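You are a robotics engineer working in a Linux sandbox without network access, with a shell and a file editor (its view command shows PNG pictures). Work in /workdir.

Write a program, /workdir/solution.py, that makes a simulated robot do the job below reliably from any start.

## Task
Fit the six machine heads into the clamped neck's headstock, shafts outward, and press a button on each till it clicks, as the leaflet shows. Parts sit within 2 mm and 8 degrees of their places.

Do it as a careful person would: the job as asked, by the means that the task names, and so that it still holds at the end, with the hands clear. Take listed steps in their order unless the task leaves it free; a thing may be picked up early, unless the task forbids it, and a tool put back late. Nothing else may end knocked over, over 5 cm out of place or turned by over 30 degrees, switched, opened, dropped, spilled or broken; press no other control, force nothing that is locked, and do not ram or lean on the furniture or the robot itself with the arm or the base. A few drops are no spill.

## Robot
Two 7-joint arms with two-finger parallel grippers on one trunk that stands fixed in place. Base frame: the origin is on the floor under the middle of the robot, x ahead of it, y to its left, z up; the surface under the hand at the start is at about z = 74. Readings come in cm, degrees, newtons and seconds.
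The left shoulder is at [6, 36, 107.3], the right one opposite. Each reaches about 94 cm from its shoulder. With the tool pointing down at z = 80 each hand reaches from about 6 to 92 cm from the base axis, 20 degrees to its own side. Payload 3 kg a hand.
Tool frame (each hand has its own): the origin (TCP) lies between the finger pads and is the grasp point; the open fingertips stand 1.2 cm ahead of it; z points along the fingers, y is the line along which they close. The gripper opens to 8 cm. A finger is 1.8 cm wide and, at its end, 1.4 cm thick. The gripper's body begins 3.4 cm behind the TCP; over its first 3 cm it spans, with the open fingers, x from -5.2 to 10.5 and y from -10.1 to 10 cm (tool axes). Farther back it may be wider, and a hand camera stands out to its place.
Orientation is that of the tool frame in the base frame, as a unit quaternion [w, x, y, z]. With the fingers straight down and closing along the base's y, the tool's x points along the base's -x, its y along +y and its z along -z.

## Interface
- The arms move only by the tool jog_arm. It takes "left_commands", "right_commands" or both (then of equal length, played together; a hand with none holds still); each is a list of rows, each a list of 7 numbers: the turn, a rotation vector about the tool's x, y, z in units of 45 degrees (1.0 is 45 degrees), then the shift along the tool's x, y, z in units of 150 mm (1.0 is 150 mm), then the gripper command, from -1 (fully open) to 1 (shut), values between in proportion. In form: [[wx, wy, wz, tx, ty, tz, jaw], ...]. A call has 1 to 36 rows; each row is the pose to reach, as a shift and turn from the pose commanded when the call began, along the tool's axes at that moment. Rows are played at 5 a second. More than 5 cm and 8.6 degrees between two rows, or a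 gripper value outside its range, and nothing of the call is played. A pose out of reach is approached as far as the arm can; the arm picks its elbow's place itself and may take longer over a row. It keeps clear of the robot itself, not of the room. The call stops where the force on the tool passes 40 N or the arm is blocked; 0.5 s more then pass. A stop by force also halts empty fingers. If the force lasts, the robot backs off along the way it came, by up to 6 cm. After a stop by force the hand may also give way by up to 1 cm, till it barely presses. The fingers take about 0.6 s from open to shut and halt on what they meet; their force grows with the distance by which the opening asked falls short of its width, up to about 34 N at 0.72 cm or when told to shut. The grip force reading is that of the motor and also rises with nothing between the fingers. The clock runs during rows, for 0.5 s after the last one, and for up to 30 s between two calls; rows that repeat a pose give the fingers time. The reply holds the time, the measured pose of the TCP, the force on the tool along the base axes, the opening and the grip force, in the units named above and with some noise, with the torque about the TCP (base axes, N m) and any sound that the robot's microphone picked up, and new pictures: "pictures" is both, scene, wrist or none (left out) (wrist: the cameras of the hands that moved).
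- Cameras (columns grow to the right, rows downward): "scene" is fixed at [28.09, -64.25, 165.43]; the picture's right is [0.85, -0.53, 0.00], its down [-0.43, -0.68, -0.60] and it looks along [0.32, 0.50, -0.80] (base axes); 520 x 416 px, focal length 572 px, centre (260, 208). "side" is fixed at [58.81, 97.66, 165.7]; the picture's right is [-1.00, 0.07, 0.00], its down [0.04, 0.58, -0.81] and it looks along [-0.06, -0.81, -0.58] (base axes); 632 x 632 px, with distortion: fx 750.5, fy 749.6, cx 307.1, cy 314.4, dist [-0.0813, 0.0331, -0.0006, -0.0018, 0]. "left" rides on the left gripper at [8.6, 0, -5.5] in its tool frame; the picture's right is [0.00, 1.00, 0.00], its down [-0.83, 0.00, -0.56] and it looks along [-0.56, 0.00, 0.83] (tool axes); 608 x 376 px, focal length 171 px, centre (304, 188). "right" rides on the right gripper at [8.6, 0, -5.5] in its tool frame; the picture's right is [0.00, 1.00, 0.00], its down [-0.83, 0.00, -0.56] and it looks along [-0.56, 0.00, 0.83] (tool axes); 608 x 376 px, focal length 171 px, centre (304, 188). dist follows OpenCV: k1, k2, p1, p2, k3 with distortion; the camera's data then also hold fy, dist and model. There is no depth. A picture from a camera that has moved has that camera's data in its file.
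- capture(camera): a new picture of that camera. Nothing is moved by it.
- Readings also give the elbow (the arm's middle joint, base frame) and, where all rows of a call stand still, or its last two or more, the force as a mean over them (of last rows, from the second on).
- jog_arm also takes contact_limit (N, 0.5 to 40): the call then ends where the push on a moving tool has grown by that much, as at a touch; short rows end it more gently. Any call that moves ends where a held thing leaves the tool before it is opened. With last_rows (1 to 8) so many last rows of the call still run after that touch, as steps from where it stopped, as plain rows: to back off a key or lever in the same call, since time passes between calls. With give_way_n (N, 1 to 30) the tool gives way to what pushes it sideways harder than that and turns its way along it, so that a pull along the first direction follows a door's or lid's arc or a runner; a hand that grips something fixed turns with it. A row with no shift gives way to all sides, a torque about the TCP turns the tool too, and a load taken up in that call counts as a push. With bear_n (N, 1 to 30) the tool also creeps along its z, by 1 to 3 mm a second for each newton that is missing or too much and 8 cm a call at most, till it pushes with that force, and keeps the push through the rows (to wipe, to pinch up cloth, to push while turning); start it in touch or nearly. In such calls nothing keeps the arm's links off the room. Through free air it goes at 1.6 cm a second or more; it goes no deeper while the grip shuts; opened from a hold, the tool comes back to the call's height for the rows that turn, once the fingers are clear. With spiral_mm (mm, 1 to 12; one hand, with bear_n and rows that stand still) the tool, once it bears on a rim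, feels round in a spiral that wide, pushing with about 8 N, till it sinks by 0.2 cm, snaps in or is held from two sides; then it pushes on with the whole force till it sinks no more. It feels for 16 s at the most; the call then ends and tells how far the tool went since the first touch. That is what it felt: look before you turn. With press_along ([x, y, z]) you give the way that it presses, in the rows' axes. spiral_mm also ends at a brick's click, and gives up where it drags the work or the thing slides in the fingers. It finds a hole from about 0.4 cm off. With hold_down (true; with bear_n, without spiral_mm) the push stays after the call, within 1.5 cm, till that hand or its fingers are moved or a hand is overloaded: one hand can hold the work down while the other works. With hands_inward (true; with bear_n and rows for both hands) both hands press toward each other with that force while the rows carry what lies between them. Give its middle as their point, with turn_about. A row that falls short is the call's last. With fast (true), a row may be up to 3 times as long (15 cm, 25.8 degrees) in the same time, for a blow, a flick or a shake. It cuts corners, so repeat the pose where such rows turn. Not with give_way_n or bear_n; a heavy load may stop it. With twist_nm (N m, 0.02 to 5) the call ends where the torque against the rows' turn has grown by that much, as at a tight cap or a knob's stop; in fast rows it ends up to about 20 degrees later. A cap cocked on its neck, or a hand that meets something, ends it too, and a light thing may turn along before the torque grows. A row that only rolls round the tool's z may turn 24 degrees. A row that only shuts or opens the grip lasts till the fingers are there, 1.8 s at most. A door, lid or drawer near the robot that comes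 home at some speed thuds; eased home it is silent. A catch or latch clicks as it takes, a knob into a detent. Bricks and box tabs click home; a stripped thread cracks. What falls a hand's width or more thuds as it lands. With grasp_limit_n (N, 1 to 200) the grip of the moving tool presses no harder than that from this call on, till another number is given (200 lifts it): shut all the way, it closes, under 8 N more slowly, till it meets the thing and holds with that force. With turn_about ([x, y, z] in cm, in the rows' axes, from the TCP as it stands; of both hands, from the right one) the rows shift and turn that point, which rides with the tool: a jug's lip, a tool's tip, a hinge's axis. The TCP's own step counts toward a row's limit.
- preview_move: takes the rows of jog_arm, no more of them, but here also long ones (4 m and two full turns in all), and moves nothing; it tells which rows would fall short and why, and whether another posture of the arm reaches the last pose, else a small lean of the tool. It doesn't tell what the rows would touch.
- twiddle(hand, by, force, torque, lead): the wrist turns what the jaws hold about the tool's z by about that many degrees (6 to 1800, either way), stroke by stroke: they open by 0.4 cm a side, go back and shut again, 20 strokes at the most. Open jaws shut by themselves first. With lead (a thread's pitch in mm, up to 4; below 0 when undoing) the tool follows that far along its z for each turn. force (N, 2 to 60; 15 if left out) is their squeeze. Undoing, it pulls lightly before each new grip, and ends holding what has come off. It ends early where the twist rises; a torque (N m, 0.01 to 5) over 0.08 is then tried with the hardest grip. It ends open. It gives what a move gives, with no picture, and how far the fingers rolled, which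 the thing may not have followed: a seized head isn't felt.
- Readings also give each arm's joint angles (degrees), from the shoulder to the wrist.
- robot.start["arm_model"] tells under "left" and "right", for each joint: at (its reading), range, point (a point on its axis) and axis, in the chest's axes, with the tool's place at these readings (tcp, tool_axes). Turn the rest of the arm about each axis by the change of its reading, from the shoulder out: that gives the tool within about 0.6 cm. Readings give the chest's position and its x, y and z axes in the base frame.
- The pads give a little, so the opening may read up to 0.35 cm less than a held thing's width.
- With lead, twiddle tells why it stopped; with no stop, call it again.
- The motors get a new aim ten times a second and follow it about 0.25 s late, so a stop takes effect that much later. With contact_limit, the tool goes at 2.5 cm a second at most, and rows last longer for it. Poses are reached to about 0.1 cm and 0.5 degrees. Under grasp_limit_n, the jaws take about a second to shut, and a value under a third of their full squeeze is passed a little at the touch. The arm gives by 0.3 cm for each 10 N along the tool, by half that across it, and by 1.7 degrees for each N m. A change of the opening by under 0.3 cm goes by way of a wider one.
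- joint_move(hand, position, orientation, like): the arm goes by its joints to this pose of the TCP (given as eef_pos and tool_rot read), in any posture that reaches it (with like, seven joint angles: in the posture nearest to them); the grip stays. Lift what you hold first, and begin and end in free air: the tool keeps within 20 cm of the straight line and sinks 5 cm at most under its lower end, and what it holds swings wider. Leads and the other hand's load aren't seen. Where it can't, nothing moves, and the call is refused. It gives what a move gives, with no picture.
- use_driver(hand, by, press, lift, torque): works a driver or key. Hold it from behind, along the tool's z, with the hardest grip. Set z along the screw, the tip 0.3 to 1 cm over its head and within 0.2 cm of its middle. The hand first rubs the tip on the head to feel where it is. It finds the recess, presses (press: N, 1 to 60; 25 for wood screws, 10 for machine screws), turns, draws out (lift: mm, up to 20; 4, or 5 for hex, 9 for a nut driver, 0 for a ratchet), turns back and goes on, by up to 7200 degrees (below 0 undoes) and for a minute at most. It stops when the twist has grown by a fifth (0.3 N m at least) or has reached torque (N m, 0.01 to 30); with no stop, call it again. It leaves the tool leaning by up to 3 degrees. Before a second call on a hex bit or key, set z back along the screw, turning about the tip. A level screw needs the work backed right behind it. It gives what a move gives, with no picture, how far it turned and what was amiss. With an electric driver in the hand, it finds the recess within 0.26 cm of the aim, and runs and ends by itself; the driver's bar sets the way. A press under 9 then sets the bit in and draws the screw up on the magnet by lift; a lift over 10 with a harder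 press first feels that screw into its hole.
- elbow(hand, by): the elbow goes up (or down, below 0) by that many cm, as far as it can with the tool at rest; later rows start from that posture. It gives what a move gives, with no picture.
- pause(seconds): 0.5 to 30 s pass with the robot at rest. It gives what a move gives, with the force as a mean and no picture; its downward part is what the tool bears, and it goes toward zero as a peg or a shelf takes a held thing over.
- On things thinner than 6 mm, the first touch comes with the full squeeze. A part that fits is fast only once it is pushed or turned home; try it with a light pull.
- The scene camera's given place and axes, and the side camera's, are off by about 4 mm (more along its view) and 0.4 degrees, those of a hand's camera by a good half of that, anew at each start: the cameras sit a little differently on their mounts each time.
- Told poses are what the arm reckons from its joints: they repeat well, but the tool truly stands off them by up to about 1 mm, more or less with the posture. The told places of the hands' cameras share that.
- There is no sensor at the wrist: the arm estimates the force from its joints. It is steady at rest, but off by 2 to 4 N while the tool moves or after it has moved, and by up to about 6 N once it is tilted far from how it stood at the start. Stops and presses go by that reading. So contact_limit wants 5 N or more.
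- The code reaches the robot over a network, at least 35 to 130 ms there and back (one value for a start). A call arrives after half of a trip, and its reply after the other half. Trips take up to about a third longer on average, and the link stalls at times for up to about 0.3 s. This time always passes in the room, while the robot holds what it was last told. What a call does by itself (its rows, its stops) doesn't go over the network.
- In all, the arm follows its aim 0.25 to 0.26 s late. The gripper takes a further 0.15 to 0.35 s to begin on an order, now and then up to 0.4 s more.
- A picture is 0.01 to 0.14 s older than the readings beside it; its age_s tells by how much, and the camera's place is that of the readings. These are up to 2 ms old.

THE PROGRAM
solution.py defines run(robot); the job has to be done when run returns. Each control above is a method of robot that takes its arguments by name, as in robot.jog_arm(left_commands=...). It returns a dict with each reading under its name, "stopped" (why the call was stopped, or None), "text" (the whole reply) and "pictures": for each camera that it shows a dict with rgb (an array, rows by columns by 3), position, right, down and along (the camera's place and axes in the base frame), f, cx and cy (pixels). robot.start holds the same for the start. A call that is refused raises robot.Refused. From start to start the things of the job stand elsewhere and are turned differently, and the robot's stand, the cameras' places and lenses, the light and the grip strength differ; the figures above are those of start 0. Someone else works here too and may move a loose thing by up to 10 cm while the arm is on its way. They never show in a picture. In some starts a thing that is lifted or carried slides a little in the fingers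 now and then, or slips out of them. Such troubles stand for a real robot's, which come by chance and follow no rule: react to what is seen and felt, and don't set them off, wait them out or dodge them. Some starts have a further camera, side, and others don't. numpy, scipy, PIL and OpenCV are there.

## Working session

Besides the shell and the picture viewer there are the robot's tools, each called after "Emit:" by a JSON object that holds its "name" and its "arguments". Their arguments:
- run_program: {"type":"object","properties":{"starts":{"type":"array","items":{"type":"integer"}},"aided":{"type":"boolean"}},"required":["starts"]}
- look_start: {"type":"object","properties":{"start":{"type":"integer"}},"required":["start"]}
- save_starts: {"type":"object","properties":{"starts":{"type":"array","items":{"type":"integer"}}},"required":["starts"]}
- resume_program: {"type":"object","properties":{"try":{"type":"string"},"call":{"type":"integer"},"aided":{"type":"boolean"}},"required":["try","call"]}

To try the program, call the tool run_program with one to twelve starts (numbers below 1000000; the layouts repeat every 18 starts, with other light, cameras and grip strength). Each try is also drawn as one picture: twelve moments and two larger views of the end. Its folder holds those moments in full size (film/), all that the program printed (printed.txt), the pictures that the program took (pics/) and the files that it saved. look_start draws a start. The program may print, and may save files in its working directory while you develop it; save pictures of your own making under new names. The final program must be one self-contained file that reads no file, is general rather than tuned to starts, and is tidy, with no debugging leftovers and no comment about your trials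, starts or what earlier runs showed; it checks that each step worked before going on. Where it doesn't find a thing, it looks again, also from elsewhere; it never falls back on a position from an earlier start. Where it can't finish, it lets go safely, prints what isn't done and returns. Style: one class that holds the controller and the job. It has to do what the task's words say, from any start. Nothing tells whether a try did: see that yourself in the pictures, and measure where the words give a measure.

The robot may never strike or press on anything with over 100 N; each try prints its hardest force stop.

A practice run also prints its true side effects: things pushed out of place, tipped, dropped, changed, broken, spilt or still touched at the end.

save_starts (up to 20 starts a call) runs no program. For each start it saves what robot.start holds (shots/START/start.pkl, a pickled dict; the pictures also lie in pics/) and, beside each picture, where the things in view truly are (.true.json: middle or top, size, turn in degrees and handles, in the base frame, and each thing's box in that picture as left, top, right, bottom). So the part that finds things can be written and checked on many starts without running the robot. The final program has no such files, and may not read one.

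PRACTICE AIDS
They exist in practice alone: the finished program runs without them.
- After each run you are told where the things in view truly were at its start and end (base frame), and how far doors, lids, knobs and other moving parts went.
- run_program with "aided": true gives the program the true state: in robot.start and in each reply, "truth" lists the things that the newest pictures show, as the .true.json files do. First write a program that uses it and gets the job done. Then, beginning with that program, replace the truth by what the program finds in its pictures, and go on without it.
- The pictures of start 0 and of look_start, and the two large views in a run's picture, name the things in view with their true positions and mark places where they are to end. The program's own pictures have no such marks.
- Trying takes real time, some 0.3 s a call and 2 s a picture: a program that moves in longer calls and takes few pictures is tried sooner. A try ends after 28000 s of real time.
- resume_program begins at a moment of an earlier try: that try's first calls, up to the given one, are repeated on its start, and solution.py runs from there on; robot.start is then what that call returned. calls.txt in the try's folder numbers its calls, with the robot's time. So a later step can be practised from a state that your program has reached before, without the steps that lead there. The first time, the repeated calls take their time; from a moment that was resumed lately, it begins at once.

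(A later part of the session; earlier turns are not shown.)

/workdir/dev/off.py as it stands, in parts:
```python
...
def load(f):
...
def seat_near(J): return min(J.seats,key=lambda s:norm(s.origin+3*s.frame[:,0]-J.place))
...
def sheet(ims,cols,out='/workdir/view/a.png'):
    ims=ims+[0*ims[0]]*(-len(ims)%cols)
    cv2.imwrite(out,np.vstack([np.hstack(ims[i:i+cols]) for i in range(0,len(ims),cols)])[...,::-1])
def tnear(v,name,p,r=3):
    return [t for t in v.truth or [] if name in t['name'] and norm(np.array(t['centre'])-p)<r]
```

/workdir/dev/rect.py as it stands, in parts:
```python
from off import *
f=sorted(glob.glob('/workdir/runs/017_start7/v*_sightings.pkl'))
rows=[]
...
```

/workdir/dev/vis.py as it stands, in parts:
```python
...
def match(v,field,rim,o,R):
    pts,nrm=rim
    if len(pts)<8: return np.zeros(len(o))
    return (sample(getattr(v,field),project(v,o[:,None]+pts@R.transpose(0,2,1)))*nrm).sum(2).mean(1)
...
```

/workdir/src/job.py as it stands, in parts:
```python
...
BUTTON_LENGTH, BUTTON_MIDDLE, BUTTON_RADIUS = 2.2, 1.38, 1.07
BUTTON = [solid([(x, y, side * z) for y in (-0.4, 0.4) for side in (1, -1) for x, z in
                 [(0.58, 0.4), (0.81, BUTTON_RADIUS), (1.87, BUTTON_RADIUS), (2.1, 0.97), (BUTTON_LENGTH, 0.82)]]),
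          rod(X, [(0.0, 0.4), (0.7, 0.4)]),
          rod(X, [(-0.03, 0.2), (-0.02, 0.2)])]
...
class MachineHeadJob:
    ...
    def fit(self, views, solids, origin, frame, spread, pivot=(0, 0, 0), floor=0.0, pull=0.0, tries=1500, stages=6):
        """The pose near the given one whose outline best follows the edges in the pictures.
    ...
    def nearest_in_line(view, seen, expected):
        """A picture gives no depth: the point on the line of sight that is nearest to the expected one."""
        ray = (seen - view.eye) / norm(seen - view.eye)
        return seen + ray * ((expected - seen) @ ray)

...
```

```bash
cd /workdir && cat dev/hooks.py dev/build.sh dev/log.sh dev/full.sh dev/ed.py dev/off.py dev/exp2.py dev/gf.py; ls dev runs
```

```text
# ======================= dev hooks =======================
import pickle as _pk, sys as _sys, time as _time, traceback as _tb
np.set_printoptions(precision=2, suppress=True, linewidth=200)
class Dev(MachineHeadJob):
    n = 0; truth = None; calls = 0
    def take(self, reply):
        if reply.get('truth'): self.truth = reply['truth']
        return super().take(reply)
    def who(self):
        f = _sys._getframe(2); names = []
        while f and len(names) < 2:
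            if f.f_code.co_name not in ('move', 'jog', 'look', 'w', '<genexpr>', 'fit', 'fit_turned'): names.append(f.f_code.co_name)
            f = f.f_back
        return '<'.join(names)
    def jog(self, rows, hand='left', **limits):
        try: super().jog(rows, hand, **limits)
        finally:
            self.calls += 1
            r = self.reply
            extra = [l for l in r['text'].split('\n') if l and not l.startswith(('left_', 'right_', 'chest', 't:', 'left joints', 'right joints'))]
            print(f"  j{self.calls} t{r['t']:.0f} {self.who()} n{len(rows)}", self.place, angles(self.frame).round(1), 'F', np.round(r.get('left_mean force', r['left_force']), 1), 'op', r['left_opening'], r['stopped'] or '', extra or '')
            w = self.who()
            if any(k in w for k in ('thread_button', 'level_button', 'push_button')) and getattr(self, 'seat', None): print('      true', w.split('<')[0], self.near(self.seat, 'button'))
    def move(self, *stops, **kw):
        e = super().move(*stops, **kw)
        if kw.get('hand', 'left') == 'left': print('      miss', self.place - stops[-1][0])
        return e
    def look(self):
        cap = self.robot.capture; box = {}
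        class R:
            def capture(_, **kw): box['r'] = cap(**kw); return box['r']
        real, self.robot = self.robot, R()
        try: v = super().look()
        finally: self.robot = real
        self.calls += 1
        if box['r'].get('truth'): self.truth = box['r']['truth']
        self.n += 1; v.name = f'v{self.n:03d}_{self.who().split("<")[0]}'
        d = {k: x for k, x in vars(v).items() if k not in ('edges', 'sharp', 'wide', 'rgb')}
        d.update(rgb=v.rgb.astype(np.uint8), truth=self.truth, held=self.held, centre_=self.centre, neck=self.neck, mount=self.mount)
        _pk.dump(d, open(v.name + '.pkl', 'wb')); print('  LOOK', v.name, 'call', self.calls)
        return v
    def versus(self, solids, f):
        head = any(solids[0] is s for s in HEAD)
        if not self.truth: return ''
        c = f.origin + f.frame @ ((.89, 0, -.63) if head else (1.1, 0, 0))
        ts = [t for t in self.truth if ('head' if head else 'button') in t['name']]
        if not ts: return ''
        t = min(ts, key=lambda t: norm(t['centre'] - c))
        return f"| est-true {(c - t['centre']) @ upright(angles(f.frame)[0])} yaw {(angles(f.frame)[0] - t['yaw'] - 90 + 90) % 180 - 90:.0f} tilt {t['tilt']} span {t['foot_top_z'][1] - t['foot_top_z'][0]:.1f}"
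    def fit(self, view, solids, *a, **k):
        f = super().fit(view, solids, *a, **k)
        if _sys._getframe(1).f_code.co_name != '<genexpr>': print('  FIT', self.who(), f'{f.score:.2f}', f.change, self.versus(solids, f))
        return f
    def fit_turned(self, view, solids, *a, **k):
        f = super().fit_turned(view, solids, *a, **k)
        if len(view) == 2 and len(a[2]) == 2: print('  FLIP', [round(float(super(Dev, self).fit_turned(view, solids, a[0], a[1], (y,), *a[3:], **k).merit), 2) for y in a[2]])
        print('  FITT', self.who(), f'{f.score:.2f}', f.change, angles(f.frame).round(1), self.versus(solids, f))
        return f
    def button_on_shaft(self, seat):
        b = super().button_on_shaft(seat); print('  SHAFT', seat.name, b and {k: round(float(x), 2) for k, x in vars(b).items()}, self.near(seat, 'button')); return b
    def near(self, seat, name):
        ts = [t for t in self.truth or [] if name in t['name'] and norm(t['centre'] - seat.origin - seat.frame[:, 0] * (3.4 if name == 'button' else .9)) < 2.5]
        return [((t['centre'] - seat.origin) @ seat.frame, t['yaw'], t['tilt'], t['foot_top_z']) for t in ts]
    def hole_pattern(self, *a, **k):
        r = super().hole_pattern(*a, **k); print('HOLES', r); return r
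    def adjust(self, *a):
        r = super().adjust(*a); print('NECK', r[0][:4], r[0][4:7], np.degrees(r[0][7:10]), r[0][10:], round(r[1], 2)); return r
    def sightings(self, *a):
        r = super().sightings(*a); print('SIGHT', [p.round(1).tolist() for p in r]); return r
    def survey(self, kind, *a):
        r = super().survey(kind, *a); print('SURVEY', kind.name, [(p.origin.round(1).tolist(), round(angles(p.frame)[0])) for p in r]); return r
    def attempt(self, step, seat, *a, **k):
        self.seat = seat; print('STEP', step.__name__, seat.name, 'call', self.calls); return super().attempt(step, seat, *a, **k)
def run(robot):
    job = Dev(robot)
    try: job.run()
    except Exception: print('CRASH', _tb.format_exc())
    print('END', [(int(s.head), int(s.button)) for s in job.seats], 't', job.reply['t'], 'cpu', round(_time.process_time()))
    print('\n' * 3000)
cd /workdir; cat src/job.py dev/hooks.py > solution.py; python3 -c "import solution"; rm -rf __pycache__
# compact log: sh dev/log.sh run [pattern]
grep -v '^$' /workdir/runs/$1/printed.txt | grep -v '^  j\|^      miss\|LOOK' | cut -c1-190
# joined log between two patterns: sh dev/full.sh run from to
grep -v '^$' /workdir/runs/$1/printed.txt | sed -n "/$2/,/$3/p" | awk '/^      (miss|true)/{printf " %s", $0; next}{printf "\n%s", $0}' | sed 's/  */ /g; s/array//g; s/left hand out of reach, approached as far as the arm can/OOR/' | cut -c1-${4:-230}
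import re
P='/workdir/src/job.py'
class Ed:
    def __init__(s,p=P): s.p=p; s.s=open(p).read()
    def sub(s,a,b,n=1):
        assert s.s.count(a)==n,(a,s.s.count(a))
        s.s=s.s.replace(a,b)
    def between(s,a,b,new):
        i=s.s.index(a); j=s.s.index(b,i); s.s=s.s[:i]+new+s.s[j:]
    def save(s): open(s.p,'w').write(s.s)
"""offline helpers for the pkl views of dev/hooks.py"""
import sys, pickle, glob, importlib.util
import numpy as np, cv2
sys.path.insert(0,'/workdir/src')
sys.dont_write_bytecode=True
from job import *
np.set_printoptions(precision=2, suppress=True, linewidth=200)
def load(f):
    d=pickle.load(open(f,'rb'))
    J=MachineHeadJob.__new__(MachineHeadJob)
    J.place,J.frame,J.mount,J.centre,J.neck,J.held=d['place'],d['frame'],d['mount'],d['centre_'],d['neck'],d['held']
    J.reply={'left_opening':d['opening']}; J.shoulder=np.array([6,36,107.3]); J.opening=d['opening']
    eye,axes=d['told']
    pic=dict(rgb=d['rgb'],f=d['f'],cx=d['centre'][0]+.5,cy=d['centre'][1]+.5,position=eye,right=axes[:,0],down=axes[:,1],along=axes[:,2])
    J.robot=SimpleNamespace(capture=lambda **k:{'pictures':{'left':pic}})
    v=J.look(); v.truth=d['truth']; v.name=f.split('/')[-2][-8:]+'/'+f.split('/')[-1][:-4]
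    if J.centre is not None:
        J.seats=[SimpleNamespace(name=str(k),origin=J.centre+J.neck@h,frame=J.neck@upright(0 if h[0]>0 else 180)) for k,h in enumerate(HOLES)]
    return J,v
def seat_near(J): return min(J.seats,key=lambda s:norm(s.origin+3*s.frame[:,0]-J.place))
def draw(J,v,items,at,half=45,s=4,txt=''):
    c=J.project(v,np.asarray(at,float)).round().astype(int); x0,y0=c-half
    im=cv2.warpAffine(v.rgb,np.array([[s,0,-x0*s+(s-1)/2],[0,s,-y0*s+(s-1)/2]],float),(2*half*s,2*half*s),flags=cv2.INTER_CUBIC).clip(0,255).astype(np.uint8)
    T=lambda uv:((uv-(x0,y0))*s+(s-1)/2).round().astype(np.int32)
    for solids,f,*fl in items:
        for u in T(J.project(v,f.origin+J.outline(v,solids,f.origin,f.frame,fl[0] if fl else 0)[0]@f.frame.T)): cv2.circle(im,tuple(map(int,u)),1,(0,255,255),-1)
    for k,t in enumerate((v.name+'\n'+txt).split('\n')): cv2.putText(im,t,(3,12+13*k),0,.42,(255,255,0),1)
    return im
def sheet(ims,cols,out='/workdir/view/a.png'):
    ims=ims+[0*ims[0]]*(-len(ims)%cols)
    cv2.imwrite(out,np.vstack([np.hstack(ims[i:i+cols]) for i in range(0,len(ims),cols)])[...,::-1])
def tnear(v,name,p,r=3):
    return [t for t in v.truth or [] if name in t['name'] and norm(np.array(t['centre'])-p)<r]


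# ======================= experiment: forced drops =======================
class Exp(Dev):
    drop = False
    rng = None
    def jog(self, rows, hand='left', **limits):
        if self.drop and self.held and len(rows) > 14:
            self.drop = False
            k = int(self.rng.integers(3, len(rows) + 1))
            jaw = 1 - (self.reply['left_opening'] + 1.0) / 4
            cmds = [[*map(float, r), 1.0 if i < k - 3 else jaw] for i, r in enumerate(rows[:k])]
            self.take(self.robot.jog_arm(left_commands=cmds)); self.calls += 1
            print('DROP at', (self.place - self.centre).round(1), 'row', k, 'of', len(rows))
            self.held = None
            self.take(self.robot.pause(seconds=1.5)); self.calls += 1
            raise Setback('forced drop')
        super().jog(rows, hand, **limits)
    def run(self):
        self.rng = np.random.default_rng(int(abs(self.robot.start['pictures']['scene']['position'][0]) * 1000))
        self.move((np.array([15.0, -62.0, 108.0]), upright(0), 4.0), hand="right")
        self.find_headstock()
        known = []
        for kind, fit in ((HEADS, self.insert_head), (BUTTONS, self.thread_button)):
            for k, seat in enumerate(self.seats):
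                self.seat = seat
                try: self.fetch(kind, seat)
                except Setback as e: print('FETCH', e); self.shift(4 * Z); continue
                self.drop = kind is BUTTONS or k % 2 == 0
                try: fit(seat); seat.head = True; continue
                except Setback as e: print(e)
                self.opening = 2.2
                at = (self.place - self.centre) @ self.neck
                self.sightings(min(at[0], 2), max(at[1], -2))
                new = [t for t in self.truth if kind.name in t['name'] and all(norm(np.array(t['centre']) - c) > 0.8 for c in known)
                       and not any(norm((p.origin + kind.middle * p.frame[:, 0] - t['centre'])[:2]) < 1.3 for p in self.stock[kind.name])
                       and not (kind is HEADS and abs(t['centre'][2] - 79.6) < .15 and t['tilt'] == 90)]
                for t in new[:1]:
                    c = np.array(t['centre'], float); known.append(c)
                    rel = (c - self.centre) @ self.neck
                    print('STRAY', kind.name, rel.round(1), t['yaw'], t['tilt'], np.round(np.array(t['foot_top_z']) - self.centre[2], 1), 'view', self.n + 1)
                    if norm(rel) > 32 or rel[1] < -14: continue
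                    frame = self.neck @ upright(180 if rel[0] > 0 else 0)
                    for side in (7, -7):
                        self.travel(np.r_[c[:2], self.centre[2] + 3.5] + frame @ (3, side, 0), frame)
                        self.stray_view()
                if not new: print('STRAY', kind.name, 'not in view')
    def stray_view(self): return self.look()
def run(robot):
    job = Exp(robot)
    try: job.run()
    except Exception: print('CRASH', _tb.format_exc())
    print('\n' * 3000)
from sv2 import *
import time
def turns(n):
    u,v,w=qmc.Halton(3,scramble=False).random(n).T
    return Rotation.from_euler('ZYX',np.stack([2*np.pi*u,np.arcsin(2*v-1),2*np.pi*w],1)).as_matrix()
def anyhow(J,views,solids,spot,pivot,n,keep):
    pivot=np.array(pivot,float)
    c=[J.fit(views,solids,spot-f@pivot,f,(.8,.8,.8,0,0,0),pivot,tries=600,stages=1) for f in turns(n)]
    for k,spread in keep:
        c.sort(key=lambda f:-f.merit)
        c=[J.fit(views,solids,f.origin,f.frame,spread,pivot,tries=600) for f in c[:k]]
    c.sort(key=lambda f:-f.merit)
    return c
if __name__=='__main__':
    kind=sys.argv[1]; rng=np.random.default_rng(0); ims=[]
    for s in strays():
        if s.kind!=kind: continue
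        J,v1=load(s.files[0]); _,v2=load(s.files[1]); c=J.centre+J.neck@s.rel
        solids,pivot,mid=(HEAD,(.5,0,-.1),(.89,0,-.63)) if kind=='head' else (BUTTON,(1.2,0,0),(1.1,0,0))
        t=time.time()
        r=anyhow(J,[v1,v2],solids,c+rng.normal(0,.25,3),mid,int(sys.argv[2]),((30,(.3,.3,.3,20,20,20)),(10,(.15,.15,.15,12,12,12)),(4,(.08,.08,.08,5,5,5))))
        f=r[0]; err=f.origin+f.frame@mid-c
        print(v1.name[:13],f'{time.time()-t:.0f}s score {f.score:.2f}',[round(x.merit,2).item() for x in r],'err',err,'tilt',round(np.degrees(np.arccos(f.frame[2,0]))),s.tilt,angles(f.frame).round(),flush=True)
        ims+=[draw(J,v,[(solids,f)],c,half=40,s=3,txt=f'{f.score:.2f}') for v in (v1,v2)]
    sheet(ims,6,f'/workdir/view/{kind}.png')
dev:
ba.py
base.py
bs.py
build.sh
e1.py
e2.py
ed.py
exp1.py
exp2.py
exp3.py
fm.py
full.sh
geo.py
gf.py
hooks.py
lay.py
log.sh
mont.py
off.py
rect.py
slips.py
sv.py
sv2.py
t.py
v0.py
vis.py

runs:
002_start0
003_start0
004_start0
005_start0
006_start0
007_start0
008_start0
009_start0
009_start1
009_start2
009_start3
010_start10
010_start11
010_start12
010_start13
010_start14
010_start15
010_start4
010_start5
010_start6
010_start7
010_start8
010_start9
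011_start0
012_start0
013_start1
014_start0
014_start1
014_start11
014_start12
015_start11
015_start12
015_start17
015_start6
016_start10
016_start13
016_start14
016_start15
016_start16
016_start2
016_start3
016_start4
016_start5
016_start7
016_start8
016_start9
017_start1
017_start13
017_start2
017_start3
017_start7
017_start8
018_start0
```

View /workdir/start0/pics/000_side.png

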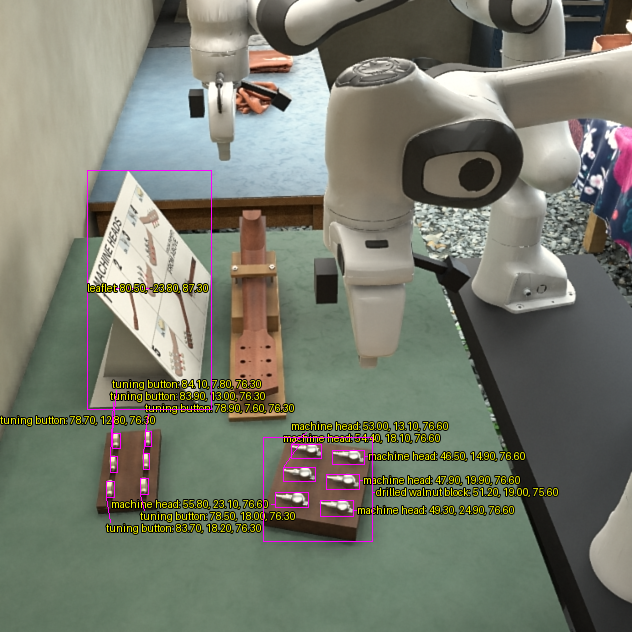

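```bash
cd /workdir && cat dev/exp3.py; ls runs/018_start0 runs/018_start0/pics | head -50; cat dev/sv2.py; cat dev/bs.py; grep -h STRAY runs/017_*/printed.txt
```

```text
def run(robot):
    job = Dev(robot)
    job.centre, job.neck = np.array([65., -5, 80.2]), np.eye(3)
    def jm(hand, place, frame, **k):
        x, y, z, w = Rotation.from_matrix(frame @ DOWN).as_quat()
        try:
            job.take(robot.joint_move(hand=hand, position=[*map(float, place)], orientation=[float(v) for v in (w, x, y, z)], **k))
            print('JM', hand, job.reply['t'], job.pose_of(hand)[0] - place, job.reply[hand + '_joint angles'], job.reply[hand + '_elbow'], job.reply['stopped'])
            return True
        except robot.Refused as e:
            print('JM refused', hand, e)
    P = np.array([48., -2, 110])
    job.move((np.array([40.0, -30.0, 112.0]), upright(0), 4.0), hand="right")
    home = job.reply['right_joint angles']; print(home)
    for gamma, lyaw, roll in ((76, 0, 0), (86, 0, 0), (86, -180, 0), (86, 0, -15), (100, 0, 0), (135, 0, 0), (180, 0, 0)):
        job.move((P + (0, 25, 10), upright(lyaw), 4.0))
        R = upright(90, -gamma)
        if not jm('right', P - 1.4 * Z + 0.6 * R[:, 2], R, like=home): continue
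        L = upright(lyaw, 0, roll)
        job.opening = 3.4
        try:
            job.move((P + 9 * Z, L, 4.0))
            print('GAMMA', gamma, lyaw, roll)
            e = job.move((P + 0.7 * Z + 0.75 * L[:, 2], L, 0.5), contact_limit=8)
            print('RESULT', gamma, lyaw, roll, round(e, 2), job.reply['text'][-500:] if e > .3 else '')
            robot.capture(camera='scene'); robot.capture(camera='left')
            job.shift(8 * Z)
        except Setback as e: print('SETBACK', e)
    job.move((P + (0, 25, 10), upright(0), 4.0))
    jm('right', np.array([40.0, -30.0, 112.0]), upright(0), like=home)
    print('\n' * 3000)
runs/018_start0:
calls.txt
film
film.png
pics
printed.txt
solution.py

runs/018_start0/pics:
000_left.json
000_left.png
000_right.json
000_right.png
000_scene.json
000_scene.png
000_side.json
000_side.png
008_scene.json
008_scene.png
009_left.json
009_left.png
017_scene.json
017_scene.png
018_left.json
018_left.png
027_scene.json
027_scene.png
028_left.json
028_left.png
037_scene.json
037_scene.png
038_left.json
038_left.png
046_scene.json
046_scene.png
047_left.json
047_left.png
from off import *
import re,sys
def strays(pattern='017_*'):
    out=[]
    for d in sorted(glob.glob('/workdir/runs/'+pattern)):
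        for l in open(d+'/printed.txt'):
            m=re.match(r'STRAY (\w+) \[(.*?)\] (\S+) (\S+) \[(.*?)\] view (\d+)',l)
            if not m: continue
            fs=[glob.glob(f'{d}/v{int(m[6])+k:03d}_stray_view.pkl') for k in (0,1)]
            if all(fs): out.append(SimpleNamespace(kind=m[1],rel=np.array(m[2].split(),float),yaw=float(m[3]),tilt=float(m[4]),span=np.array(m[5].split(),float),files=[f[0] for f in fs]))
    return out
if __name__=='__main__':
    ims=[]
    for s in strays():
        if s.kind!=sys.argv[1]: continue
        for f in s.files:
            J,v=load(f); ims.append(draw(J,v,[],J.centre+J.neck@s.rel,half=45,s=2,txt=f'{s.tilt:.0f} {s.span}'))
    sheet(ims,8)
from off import *
import sys
fs=sorted(glob.glob('/workdir/runs/01[56]_*/v*_button_on_shaft.pkl'))
res=[]
for f in fs:
    J,v=load(f); seat=seat_near(J)
    head = J.fit([v], HEAD_TOP[:-1], seat.origin, seat.frame, (0.3, 0.2, 0, 0, 0, 8))
    home = head.origin + head.frame @ (SHAFT_STOP, 0, SHAFT_HEIGHT)
    b = max((J.fit([v], BUTTON[:2], home + 0.3 * head.frame[:, 0], head.frame @ upright(0, 0, roll),(0.5, 0.08, 0.08, 16, 4, 4), tries=800) for roll in range(0, 180, 30)), key=lambda found: found.merit)
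    t=tnear(v,'button',seat.origin+3.4*seat.frame[:,0],2)
    res.append((b.score,f,head,b,t))
res.sort(key=lambda r:r[0])
print(len(res),np.percentile([r[0] for r in res],[0,1,5,25,50,75,100]))
ims=[]
for s,f,head,b,t in res[:12]:
    J,v=load(f)
    ims.append(draw(J,v,[(HEAD_TOP[:-1],head),(BUTTON[:2],b)],b.origin,half=45,s=4,txt=f'{s:.2f} roll {angles(b.frame)[2]%180-90:.0f} {t and t[0]["foot_top_z"]}'))
sheet(ims,4)
STRAY head [-17.1  22.6  -2.8] -112.0 109 [-5.6  0.1] view 13
STRAY head [-0.2 10.1 -4.3] 94.0 90 [-6.3 -2.3] view 22
STRAY head [-3.6  4.5 -3.1] 175.0 95 [-5.4 -0.7] view 31
STRAY button [-2.2  7.3  1. ] -116.0 90 [-0.1  2.1] view 42
STRAY button [-2.3  4.3  2.3] -166.0 90 [1.2 3.4] view 48
STRAY button [-6.  12.8 -5.9] 12.0 90 [-6.3 -5.5] view 54
STRAY head [ 3.4 -4.2  0.4] -91.0 103 [-2.3  3. ] view 13
STRAY head [-9.5 31.7 -3.6] -68.0 90 [-5.6 -1.7] view 22
STRAY head [-5.9 10.8 -4.3] -128.0 27 [-7.4 -1.2] view 29
STRAY button [-1.9 22.5 -1.9] -146.0 90 [-3.  -0.8] view 40
STRAY button [10.1 -5.2 -5.8] -102.0 90 [-6.2 -5.4] view 46
STRAY head [-11.2  26.   -3.6] -112.0 90 [-5.6 -1.7] view 13
STRAY head [-7.4  7.1 -4.2] -51.0 90 [-6.2 -2.2] view 28
STRAY button [ -9.4 -24.2  -5.8] -5.0 90 [-6.2 -5.4] view 39
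STRAY button [-2.2  6.6  1.1] -69.0 90 [-0.   2.2] view 43
STRAY button [-2.1  4.   2.4] -180.0 90 [1.3 3.6] view 49
STRAY button [ 2.2 31.  -5.1] -74.0 90 [-6.2 -4. ] view 55
STRAY button [ 5.3 25.9 -4. ] 180.0 90 [-4.4 -3.6] view 61
STRAY button [ 1.6 16.5 -5.8] 109.0 90 [-6.2 -5.4] view 67
STRAY head [-5.4 -3.3 -4.9] -163.0 65 [-6.8 -3. ] view 15
STRAY head [-5.5 -4.5 -5. ] -158.0 67 [-6.8 -3.1] view 24
STRAY head [-11.    6.6  -5.6] -46.0 103 [-7.1 -4.1] view 33
STRAY button [-7.3 14.7 -5.9] 178.0 90 [-6.3 -5.5] view 44
STRAY button [-9.8  0.1 -5.2] -111.0 180 [-6.3 -4.1] view 50
STRAY button [-8.4 19.8 -5.9] 24.0 90 [-6.3 -5.5] view 56
STRAY button [-10.2   1.3  -5.2] 45.0 145 [-6.3 -4. ] view 62
STRAY button [-10.1  25.1  -5.9] 28.0 90 [-6.3 -5.5] view 68
STRAY button [ 2.8 11.9 -5.9] 150.0 90 [-6.3 -5.5] view 74
STRAY head [-4.5 10.3 -4.3] 67.0 90 [-6.3 -2.3] view 13
STRAY head [-9.6 -1.2 -5.6] 25.0 103 [-7.1 -4.1] view 28
STRAY button [-2.3  0.2  1. ] 32.0 90 [-0.1  2.1] view 39
STRAY button [-2.4 -0.6  0.3] 74.0 90 [-0.1  0.7] view 45
STRAY button [ 1.8 -3.3  0.3] -139.0 90 [-0.1  0.7] view 51
STRAY button [-3.2 28.1 -5.2] 87.0 180 [-6.3 -4.1] view 57
STRAY button [-2.2 14.  -5.2] -41.0 90 [-6.3 -4.1] view 63
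STRAY button [-11.4   6.9  -5.9] 120.0 90 [-6.3 -5.5] view 69
STRAY head [-19.4  22.5  -3.7] -84.0 90 [-5.7 -1.8] view 13
STRAY head [-4.5  2.3 -4.8] -118.0 108 [-7.3 -2.4] view 28
STRAY button [-2.2 12.8 -5.2] -78.0 90 [-6.3 -4.1] view 39
STRAY button [ 4.3 31.6 -5.9] -52.0 90 [-6.3 -5.5] view 45
STRAY button [-3.5 10.1 -5.9] -132.0 90 [-6.3 -5.5] view 49
STRAY button [-17.2  -4.1  -5.9] -54.0 90 [-6.3 -5.5] view 55
STRAY button [-2.2 22.  -5.2] -118.0 90 [-6.3 -4.1] view 61
STRAY button [-2.6 34.7 -5.9] -28.0 90 [-6.3 -5.5] view 67
```

```bash
cd /workdir
cat > dev/bh.py <<'E'
from off import *
fs=sorted(glob.glob('/workdir/runs/01[56]_*/v*_thread_button.pkl'))
rows=[]
for f in fs:
    J,v=load(f); seat=seat_near(J)
    exp=J.place+J.frame@J.held.origin; fr=J.frame@J.held.frame
    t=tnear(v,'button',exp+1.1*fr[:,0],1.5)
    if not t: print('none',f); continue
    t=t[0]
    b=J.fit([v],BUTTON,exp,fr,(0.5,0.15,0,0,6,0)); m=J.nearest_in_line(v,b.origin,exp)
    c=J.fit([v],BUTTON,exp-0.3*fr[:,2],fr,(0.3,0.15,0.6,0,12,0),BUTTON_MIDDLE*X,pull=np.array([.1,0,0,0,.05,0]))
    tc=(np.array(t['centre'])-exp-1.1*fr[:,0])@fr
    rows.append((v.name,*tc,t['tilt'],b.score,*((m-exp)@fr),b.change[4],c.score,*((c.origin+1.1*c.frame[:,0]-exp-1.1*fr[:,0])@fr),c.change[4],*((c.origin-exp)@fr)))
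A=np.array([r[1:] for r in rows],float)
print(len(A)); print('true xyz tilt | old score mouth xyz pitch | new score centre xyz pitch mouth xyz')
print('mean',A.mean(0)); print('med ',np.median(A,0)); print('sd  ',A.std(0))
for r,a in zip(rows,A):
    if abs(a[2]-np.median(A[:,2]))>.12 or abs(a[3]-90)>2 or abs(a[12])>.15 or a[9]<.4: print(r[0][:13],a)
E
cd dev && time python3 bh.py; cd ..; for r in 015_start6 016_start5; do sh dev/full.sh $r 'STEP' 'END' 200 | grep -B3 'slipped' ; grep NECK runs/$r/printed.txt; done
```

```text
103
true xyz tilt | old score mouth xyz pitch | new score centre xyz pitch mouth xyz
mean [-0.   -0.   -0.03 89.42  0.58  0.   -0.    0.    0.97  0.59  0.06  0.   -0.05  0.22  0.06  0.   -0.05]
med  [-0.01 -0.   -0.03 90.    0.57  0.01 -0.    0.01  1.12  0.59  0.05  0.   -0.05  0.59  0.05  0.   -0.04]
sd   [0.07 0.04 0.09 2.42 0.1  0.04 0.05 0.04 1.75 0.1  0.03 0.05 0.08 1.81 0.03 0.05 0.08]
_start11/v043 [ 0.01 -0.1   0.08 91.    0.37  0.01 -0.03  0.02  1.95  0.37  0.06 -0.04 -0.05  1.78  0.06 -0.04 -0.01]
_start11/v067 [ 0.03  0.02  0.11 90.    0.39  0.04  0.02  0.06  0.55  0.37  0.12  0.04  0.03 -0.65  0.12  0.04  0.01]
_start12/v054 [-0.04  0.02 -0.03 90.    0.39  0.01 -0.03  0.02  0.61  0.39  0.04 -0.04 -0.02  0.65  0.04 -0.04 -0.  ]
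_start17/v052 [-0.09  0.05 -0.05 90.    0.71 -0.05 -0.12 -0.05  1.25  0.71  0.12 -0.1  -0.19 -2.53  0.12 -0.1  -0.24]
5_start6/v052 [-0.01 -0.05 -0.25 90.    0.44 -0.05  0.01 -0.06  2.25  0.44 -0.04  0.01 -0.1   1.68 -0.04  0.01 -0.07]
5_start6/v074 [ 0.06  0.06 -0.26 90.    0.39 -0.1  -0.02 -0.1   5.98  0.42  0.07 -0.01 -0.32  3.07  0.07 -0.01 -0.26]
5_start6/v075 [ 0.01  0.02 -0.31 90.    0.53 -0.11 -0.   -0.11  4.91  0.65  0.12  0.01 -0.38  1.89  0.12  0.01 -0.34]
_start10/v071 [-0.04 -0.   -0.03 90.    0.32  0.01  0.05  0.01  1.88  0.32  0.03  0.06 -0.04  1.34  0.03  0.06 -0.02]
_start14/v043 [ 0.02  0.06  0.14 90.    0.5   0.04 -0.03  0.04  1.13  0.48  0.05 -0.03 -0.    1.25  0.05 -0.03  0.02]
_start16/v043 [ 0.04 -0.06 -0.26 90.    0.46 -0.14  0.03 -0.15  1.12  0.51 -0.01  0.01 -0.22 -3.35 -0.01  0.01 -0.28]
_start16/v044 [-0.06 -0.09 -0.32 90.    0.43 -0.18  0.05 -0.19  4.9   0.49  0.02  0.03 -0.38  0.51  0.02  0.03 -0.37]
_start16/v061 [ 0.    0.08 -0.14 90.    0.57 -0.05 -0.01 -0.06  2.52  0.62  0.08 -0.03 -0.2   0.28  0.08 -0.03 -0.19]
6_start4/v044 [-0.06 -0.01 -0.16 90.    0.58 -0.03 -0.04 -0.03  1.99  0.63  0.06 -0.04 -0.12  0.68  0.06 -0.04 -0.1 ]
6_start4/v054 [ 0.17  0.01 -0.17 79.    0.62  0.01 -0.03  0.01 -2.1   0.63  0.04 -0.03  0.02 -2.68  0.04 -0.03 -0.03]
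6_start4/v055 [ 0.19 -0.02 -0.15 78.    0.59  0.   -0.01  0.   -1.83  0.61  0.04 -0.01  0.01 -2.5   0.04 -0.01 -0.04]
6_start4/v056 [ 0.21  0.01 -0.19 79.    0.6   0.01 -0.03  0.01 -1.9   0.62  0.05 -0.01  0.01 -2.53  0.05 -0.01 -0.04]
6_start4/v057 [ 0.24 -0.02 -0.06 79.    0.57 -0.02  0.04 -0.02 -3.18  0.62  0.1   0.04 -0.03 -5.18  0.1   0.04 -0.13]
6_start4/v058 [ 0.24  0.04 -0.15 79.    0.57 -0.01  0.11 -0.   -3.52  0.58  0.05  0.11  0.02 -4.91  0.06  0.11 -0.07]
6_start7/v043 [ 0.02  0.04 -0.18 89.    0.56 -0.02  0.05 -0.02  1.21  0.56  0.03  0.05 -0.07  0.6   0.03  0.05 -0.05]
6_start8/v037 [ 0.08 -0.02 -0.04 90.    0.57  0.05  0.14  0.06 -6.    0.58  0.02  0.11  0.24 -8.45  0.03  0.11  0.08]
6_start8/v043 [ 0.03  0.01 -0.08 90.    0.67  0.04  0.08  0.05 -6.    0.66  0.02  0.08  0.18 -5.8   0.02  0.08  0.07]
6_start9/v040 [-0.21 -0.08 -0.02 90.    0.36 -0.04 -0.06 -0.05  1.22  0.36  0.02 -0.09 -0.1  -0.25  0.02 -0.09 -0.1 ]
6_start9/v050 [-0.06  0.01 -0.03 89.    0.42 -0.06 -0.08 -0.06  2.31  0.44  0.06 -0.05 -0.16 -1.31  0.06 -0.05 -0.18]
 j332 t549 set_fingers<grasp n2 [79.55 10.13 77.37] [-120.6 -0.1 0.1] F [ 1.5 -0.8 -0.3] op 0.76 ['stops so far: 2, the hardest at 40 N']
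 j333 t550 shift<fetch n3 [79.55 10.1 78.87] [-120.6 -0.1 0.1] F [ 3.1 -0.6 0.3] op 0.76 ['stops so far: 2, the hardest at 40 N'] miss [ 0. -0.03 0. ]
 j334 t555 travel<thread_button n22 [ 53.12 -12.89 87.11] [-180.1 -0.6 -0.5] F [2.8 0. 0.5] op 0.0 stopped in row 21 (left hand): the held thing left the tool; the commanded pose is now the measured o
near hole 3: the part slipped out of the fingers
NECK [ 60.74 -16.93  80.26   0.22] [-0.35  0.23 -0.25] [ 0.17 -0.02 -0.34] [0.49] 0.1
 j133 t220 set_fingers<grasp n2 [74.99 22.85 77.33] [-100.6 -0. 0.4] F [ 1.4 -0.8 0.9] op 0.75 
 j134 t221 shift<fetch n3 [74.97 22.85 78.79] [-100.6 -0.1 0.3] F [0.7 0.2 0.3] op 0.75 miss [-0.02 0. -0.04]
 j135 t225 travel<thread_button n27 [63.71 4.61 88.21] [-37. -0.1 -1.1] F [ 0.7 -1.6 0.2] op 0.0 stopped in row 18 (left hand): the held thing left the tool; the commanded pose is now the measured one
far hole 1: the part slipped out of the fingers
NECK [65.71 -1.96 80.16 -0.21] [ 0.03 -0.22 -0.02] [0.05 0.2  0.25] [0.47] 0.21
real	0m5.962s
user	0m5.573s
sys	0m0.292s
```

```bash
cd /workdir && cat > dev/t.py <<'E'
from off import *
ims=[]
for d in sorted(glob.glob('/workdir/runs/01[567]_*'))[:]:
    fs=sorted(glob.glob(d+'/v*_sightings.pkl'))
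    if d[-10:].startswith('017') and d[-1] in '2378' : continue
    r=pickle.load(open(fs[0],'rb'))['rgb']
    im=cv2.resize(r,(365,226),interpolation=cv2.INTER_AREA); cv2.putText(im,d.split('/')[-1],(3,14),0,.5,(255,255,0),1); ims.append(im)
sheet(ims,4)
E
cd dev && python3 t.py; ls /workdir /workdir/shots 2>/dev/null | head -60
```

```text
/workdir:
dev
pics
runs
shots
solution.py
src
start0
view

/workdir/shots:
0
1
10
11
12
13
14
15
16
17
2
3
4
5
6
7
8
9
```

View /workdir/view/a.png

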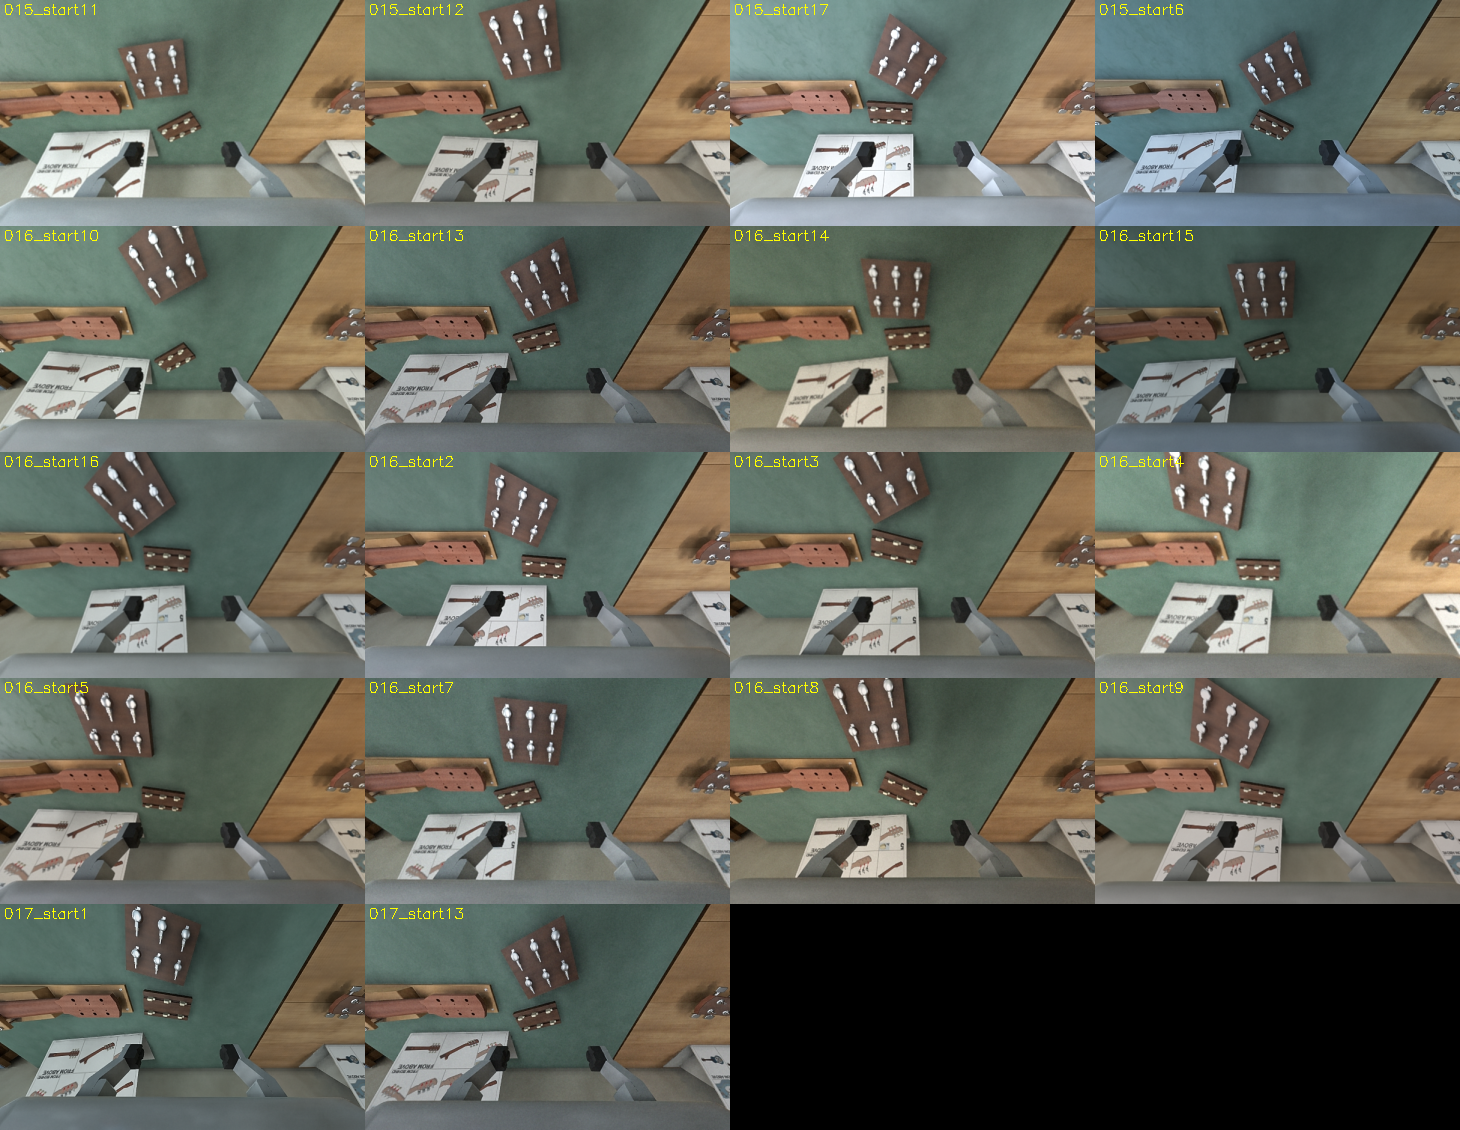

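```bash
cd /workdir && python3 - <<'E'
import re,glob,numpy as np
np.set_printoptions(precision=2,suppress=True,linewidth=200)
S={}
pre=[];post=[]
for f in glob.glob('runs/01[56]_*/printed.txt'):
    first=True
    for l in open(f):
        m=re.match(r'\s+FITT? (\S+) (-?[\d.]+)',l)
        if m: S.setdefault(m[1],[]).append(float(m[2]))
        if 'STEP' in l: snapped=False
        if 'snap' in l and 'push_button' in l: snapped=True
        m=re.match(r"\s+SHAFT .* \{'gap': (\S+), 'aside': (\S+), 'roll': (\S+)\} \[\(array\(\[(.*?)\]\), (\S+), (\S+), \[(.*?)\]",l)
        if m:
            t=[float(x) for x in m[4].split(',')]; z=[float(x) for x in m[7].split(',')]
            (post if snapped else pre).append((float(m[1]),float(m[2]),float(m[3]),t[0],t[1],z[1]-z[0]))
for k,v in S.items(): print(k,len(v),np.percentile(v,[0,2,10,50,100]))
for n,a in(('pre',pre),('post',post)):
    a=np.array(a); print(n,len(a),'gap aside roll | true x y span'); print(np.percentile(a,[0,2,10,50,90,98,100],axis=0)); print('aside err',np.percentile(a[:,1]-a[:,4],[0,5,50,95,100]))
E
```

```text
close_look<fetch 386 [0.34 0.54 0.61 0.7  0.86]
head_in_hand<insert_head 96 [0.18 0.24 0.28 0.38 0.52]
head_in_seat<true_head 124 [0.39 0.46 0.5  0.56 0.68]
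thread_button<fit_button 204 [0.29 0.37 0.5  0.61 0.78]
button_on_shaft<button_on_shaft 231 [0.57 0.59 0.61 0.67 0.77]
close_look<draw_nearer 2 [0.77 0.77 0.77 0.79 0.81]
pre 98 gap aside roll | true x y span
[[ -0.02  -0.38 -19.85   3.51  -0.31   0.8 ]
 [  0.01  -0.24  -5.49   3.54  -0.26   0.8 ]
 [  0.06  -0.15  -2.08   3.56  -0.16   0.8 ]
 [  0.14  -0.04   0.4    3.6   -0.06   0.8 ]
 [  0.28   0.09   4.68   3.68   0.11   0.8 ]
 [  0.54   0.14  12.79   3.76   0.16   1.01]
 [  0.75   0.19  13.91   3.97   0.17   1.1 ]]
aside err [-0.13 -0.09  0.    0.11  0.14]
post 132 gap aside roll | true x y span
[[ -0.03  -0.34 -35.65   3.31  -0.31   0.8 ]
 [ -0.01  -0.23  -3.09   3.33  -0.22   0.9 ]
 [  0.    -0.12  -1.42   3.35  -0.14   0.9 ]
 [  0.06  -0.01   0.47   3.4   -0.03   0.9 ]
 [  0.14   0.09   2.19   3.45   0.11   0.9 ]
 [  0.29   0.18   4.8    3.47   0.18   0.9 ]
 [  0.33   0.23  13.92   3.49   0.26   1.9 ]]
aside err [-0.13 -0.09  0.    0.09  0.13]
```

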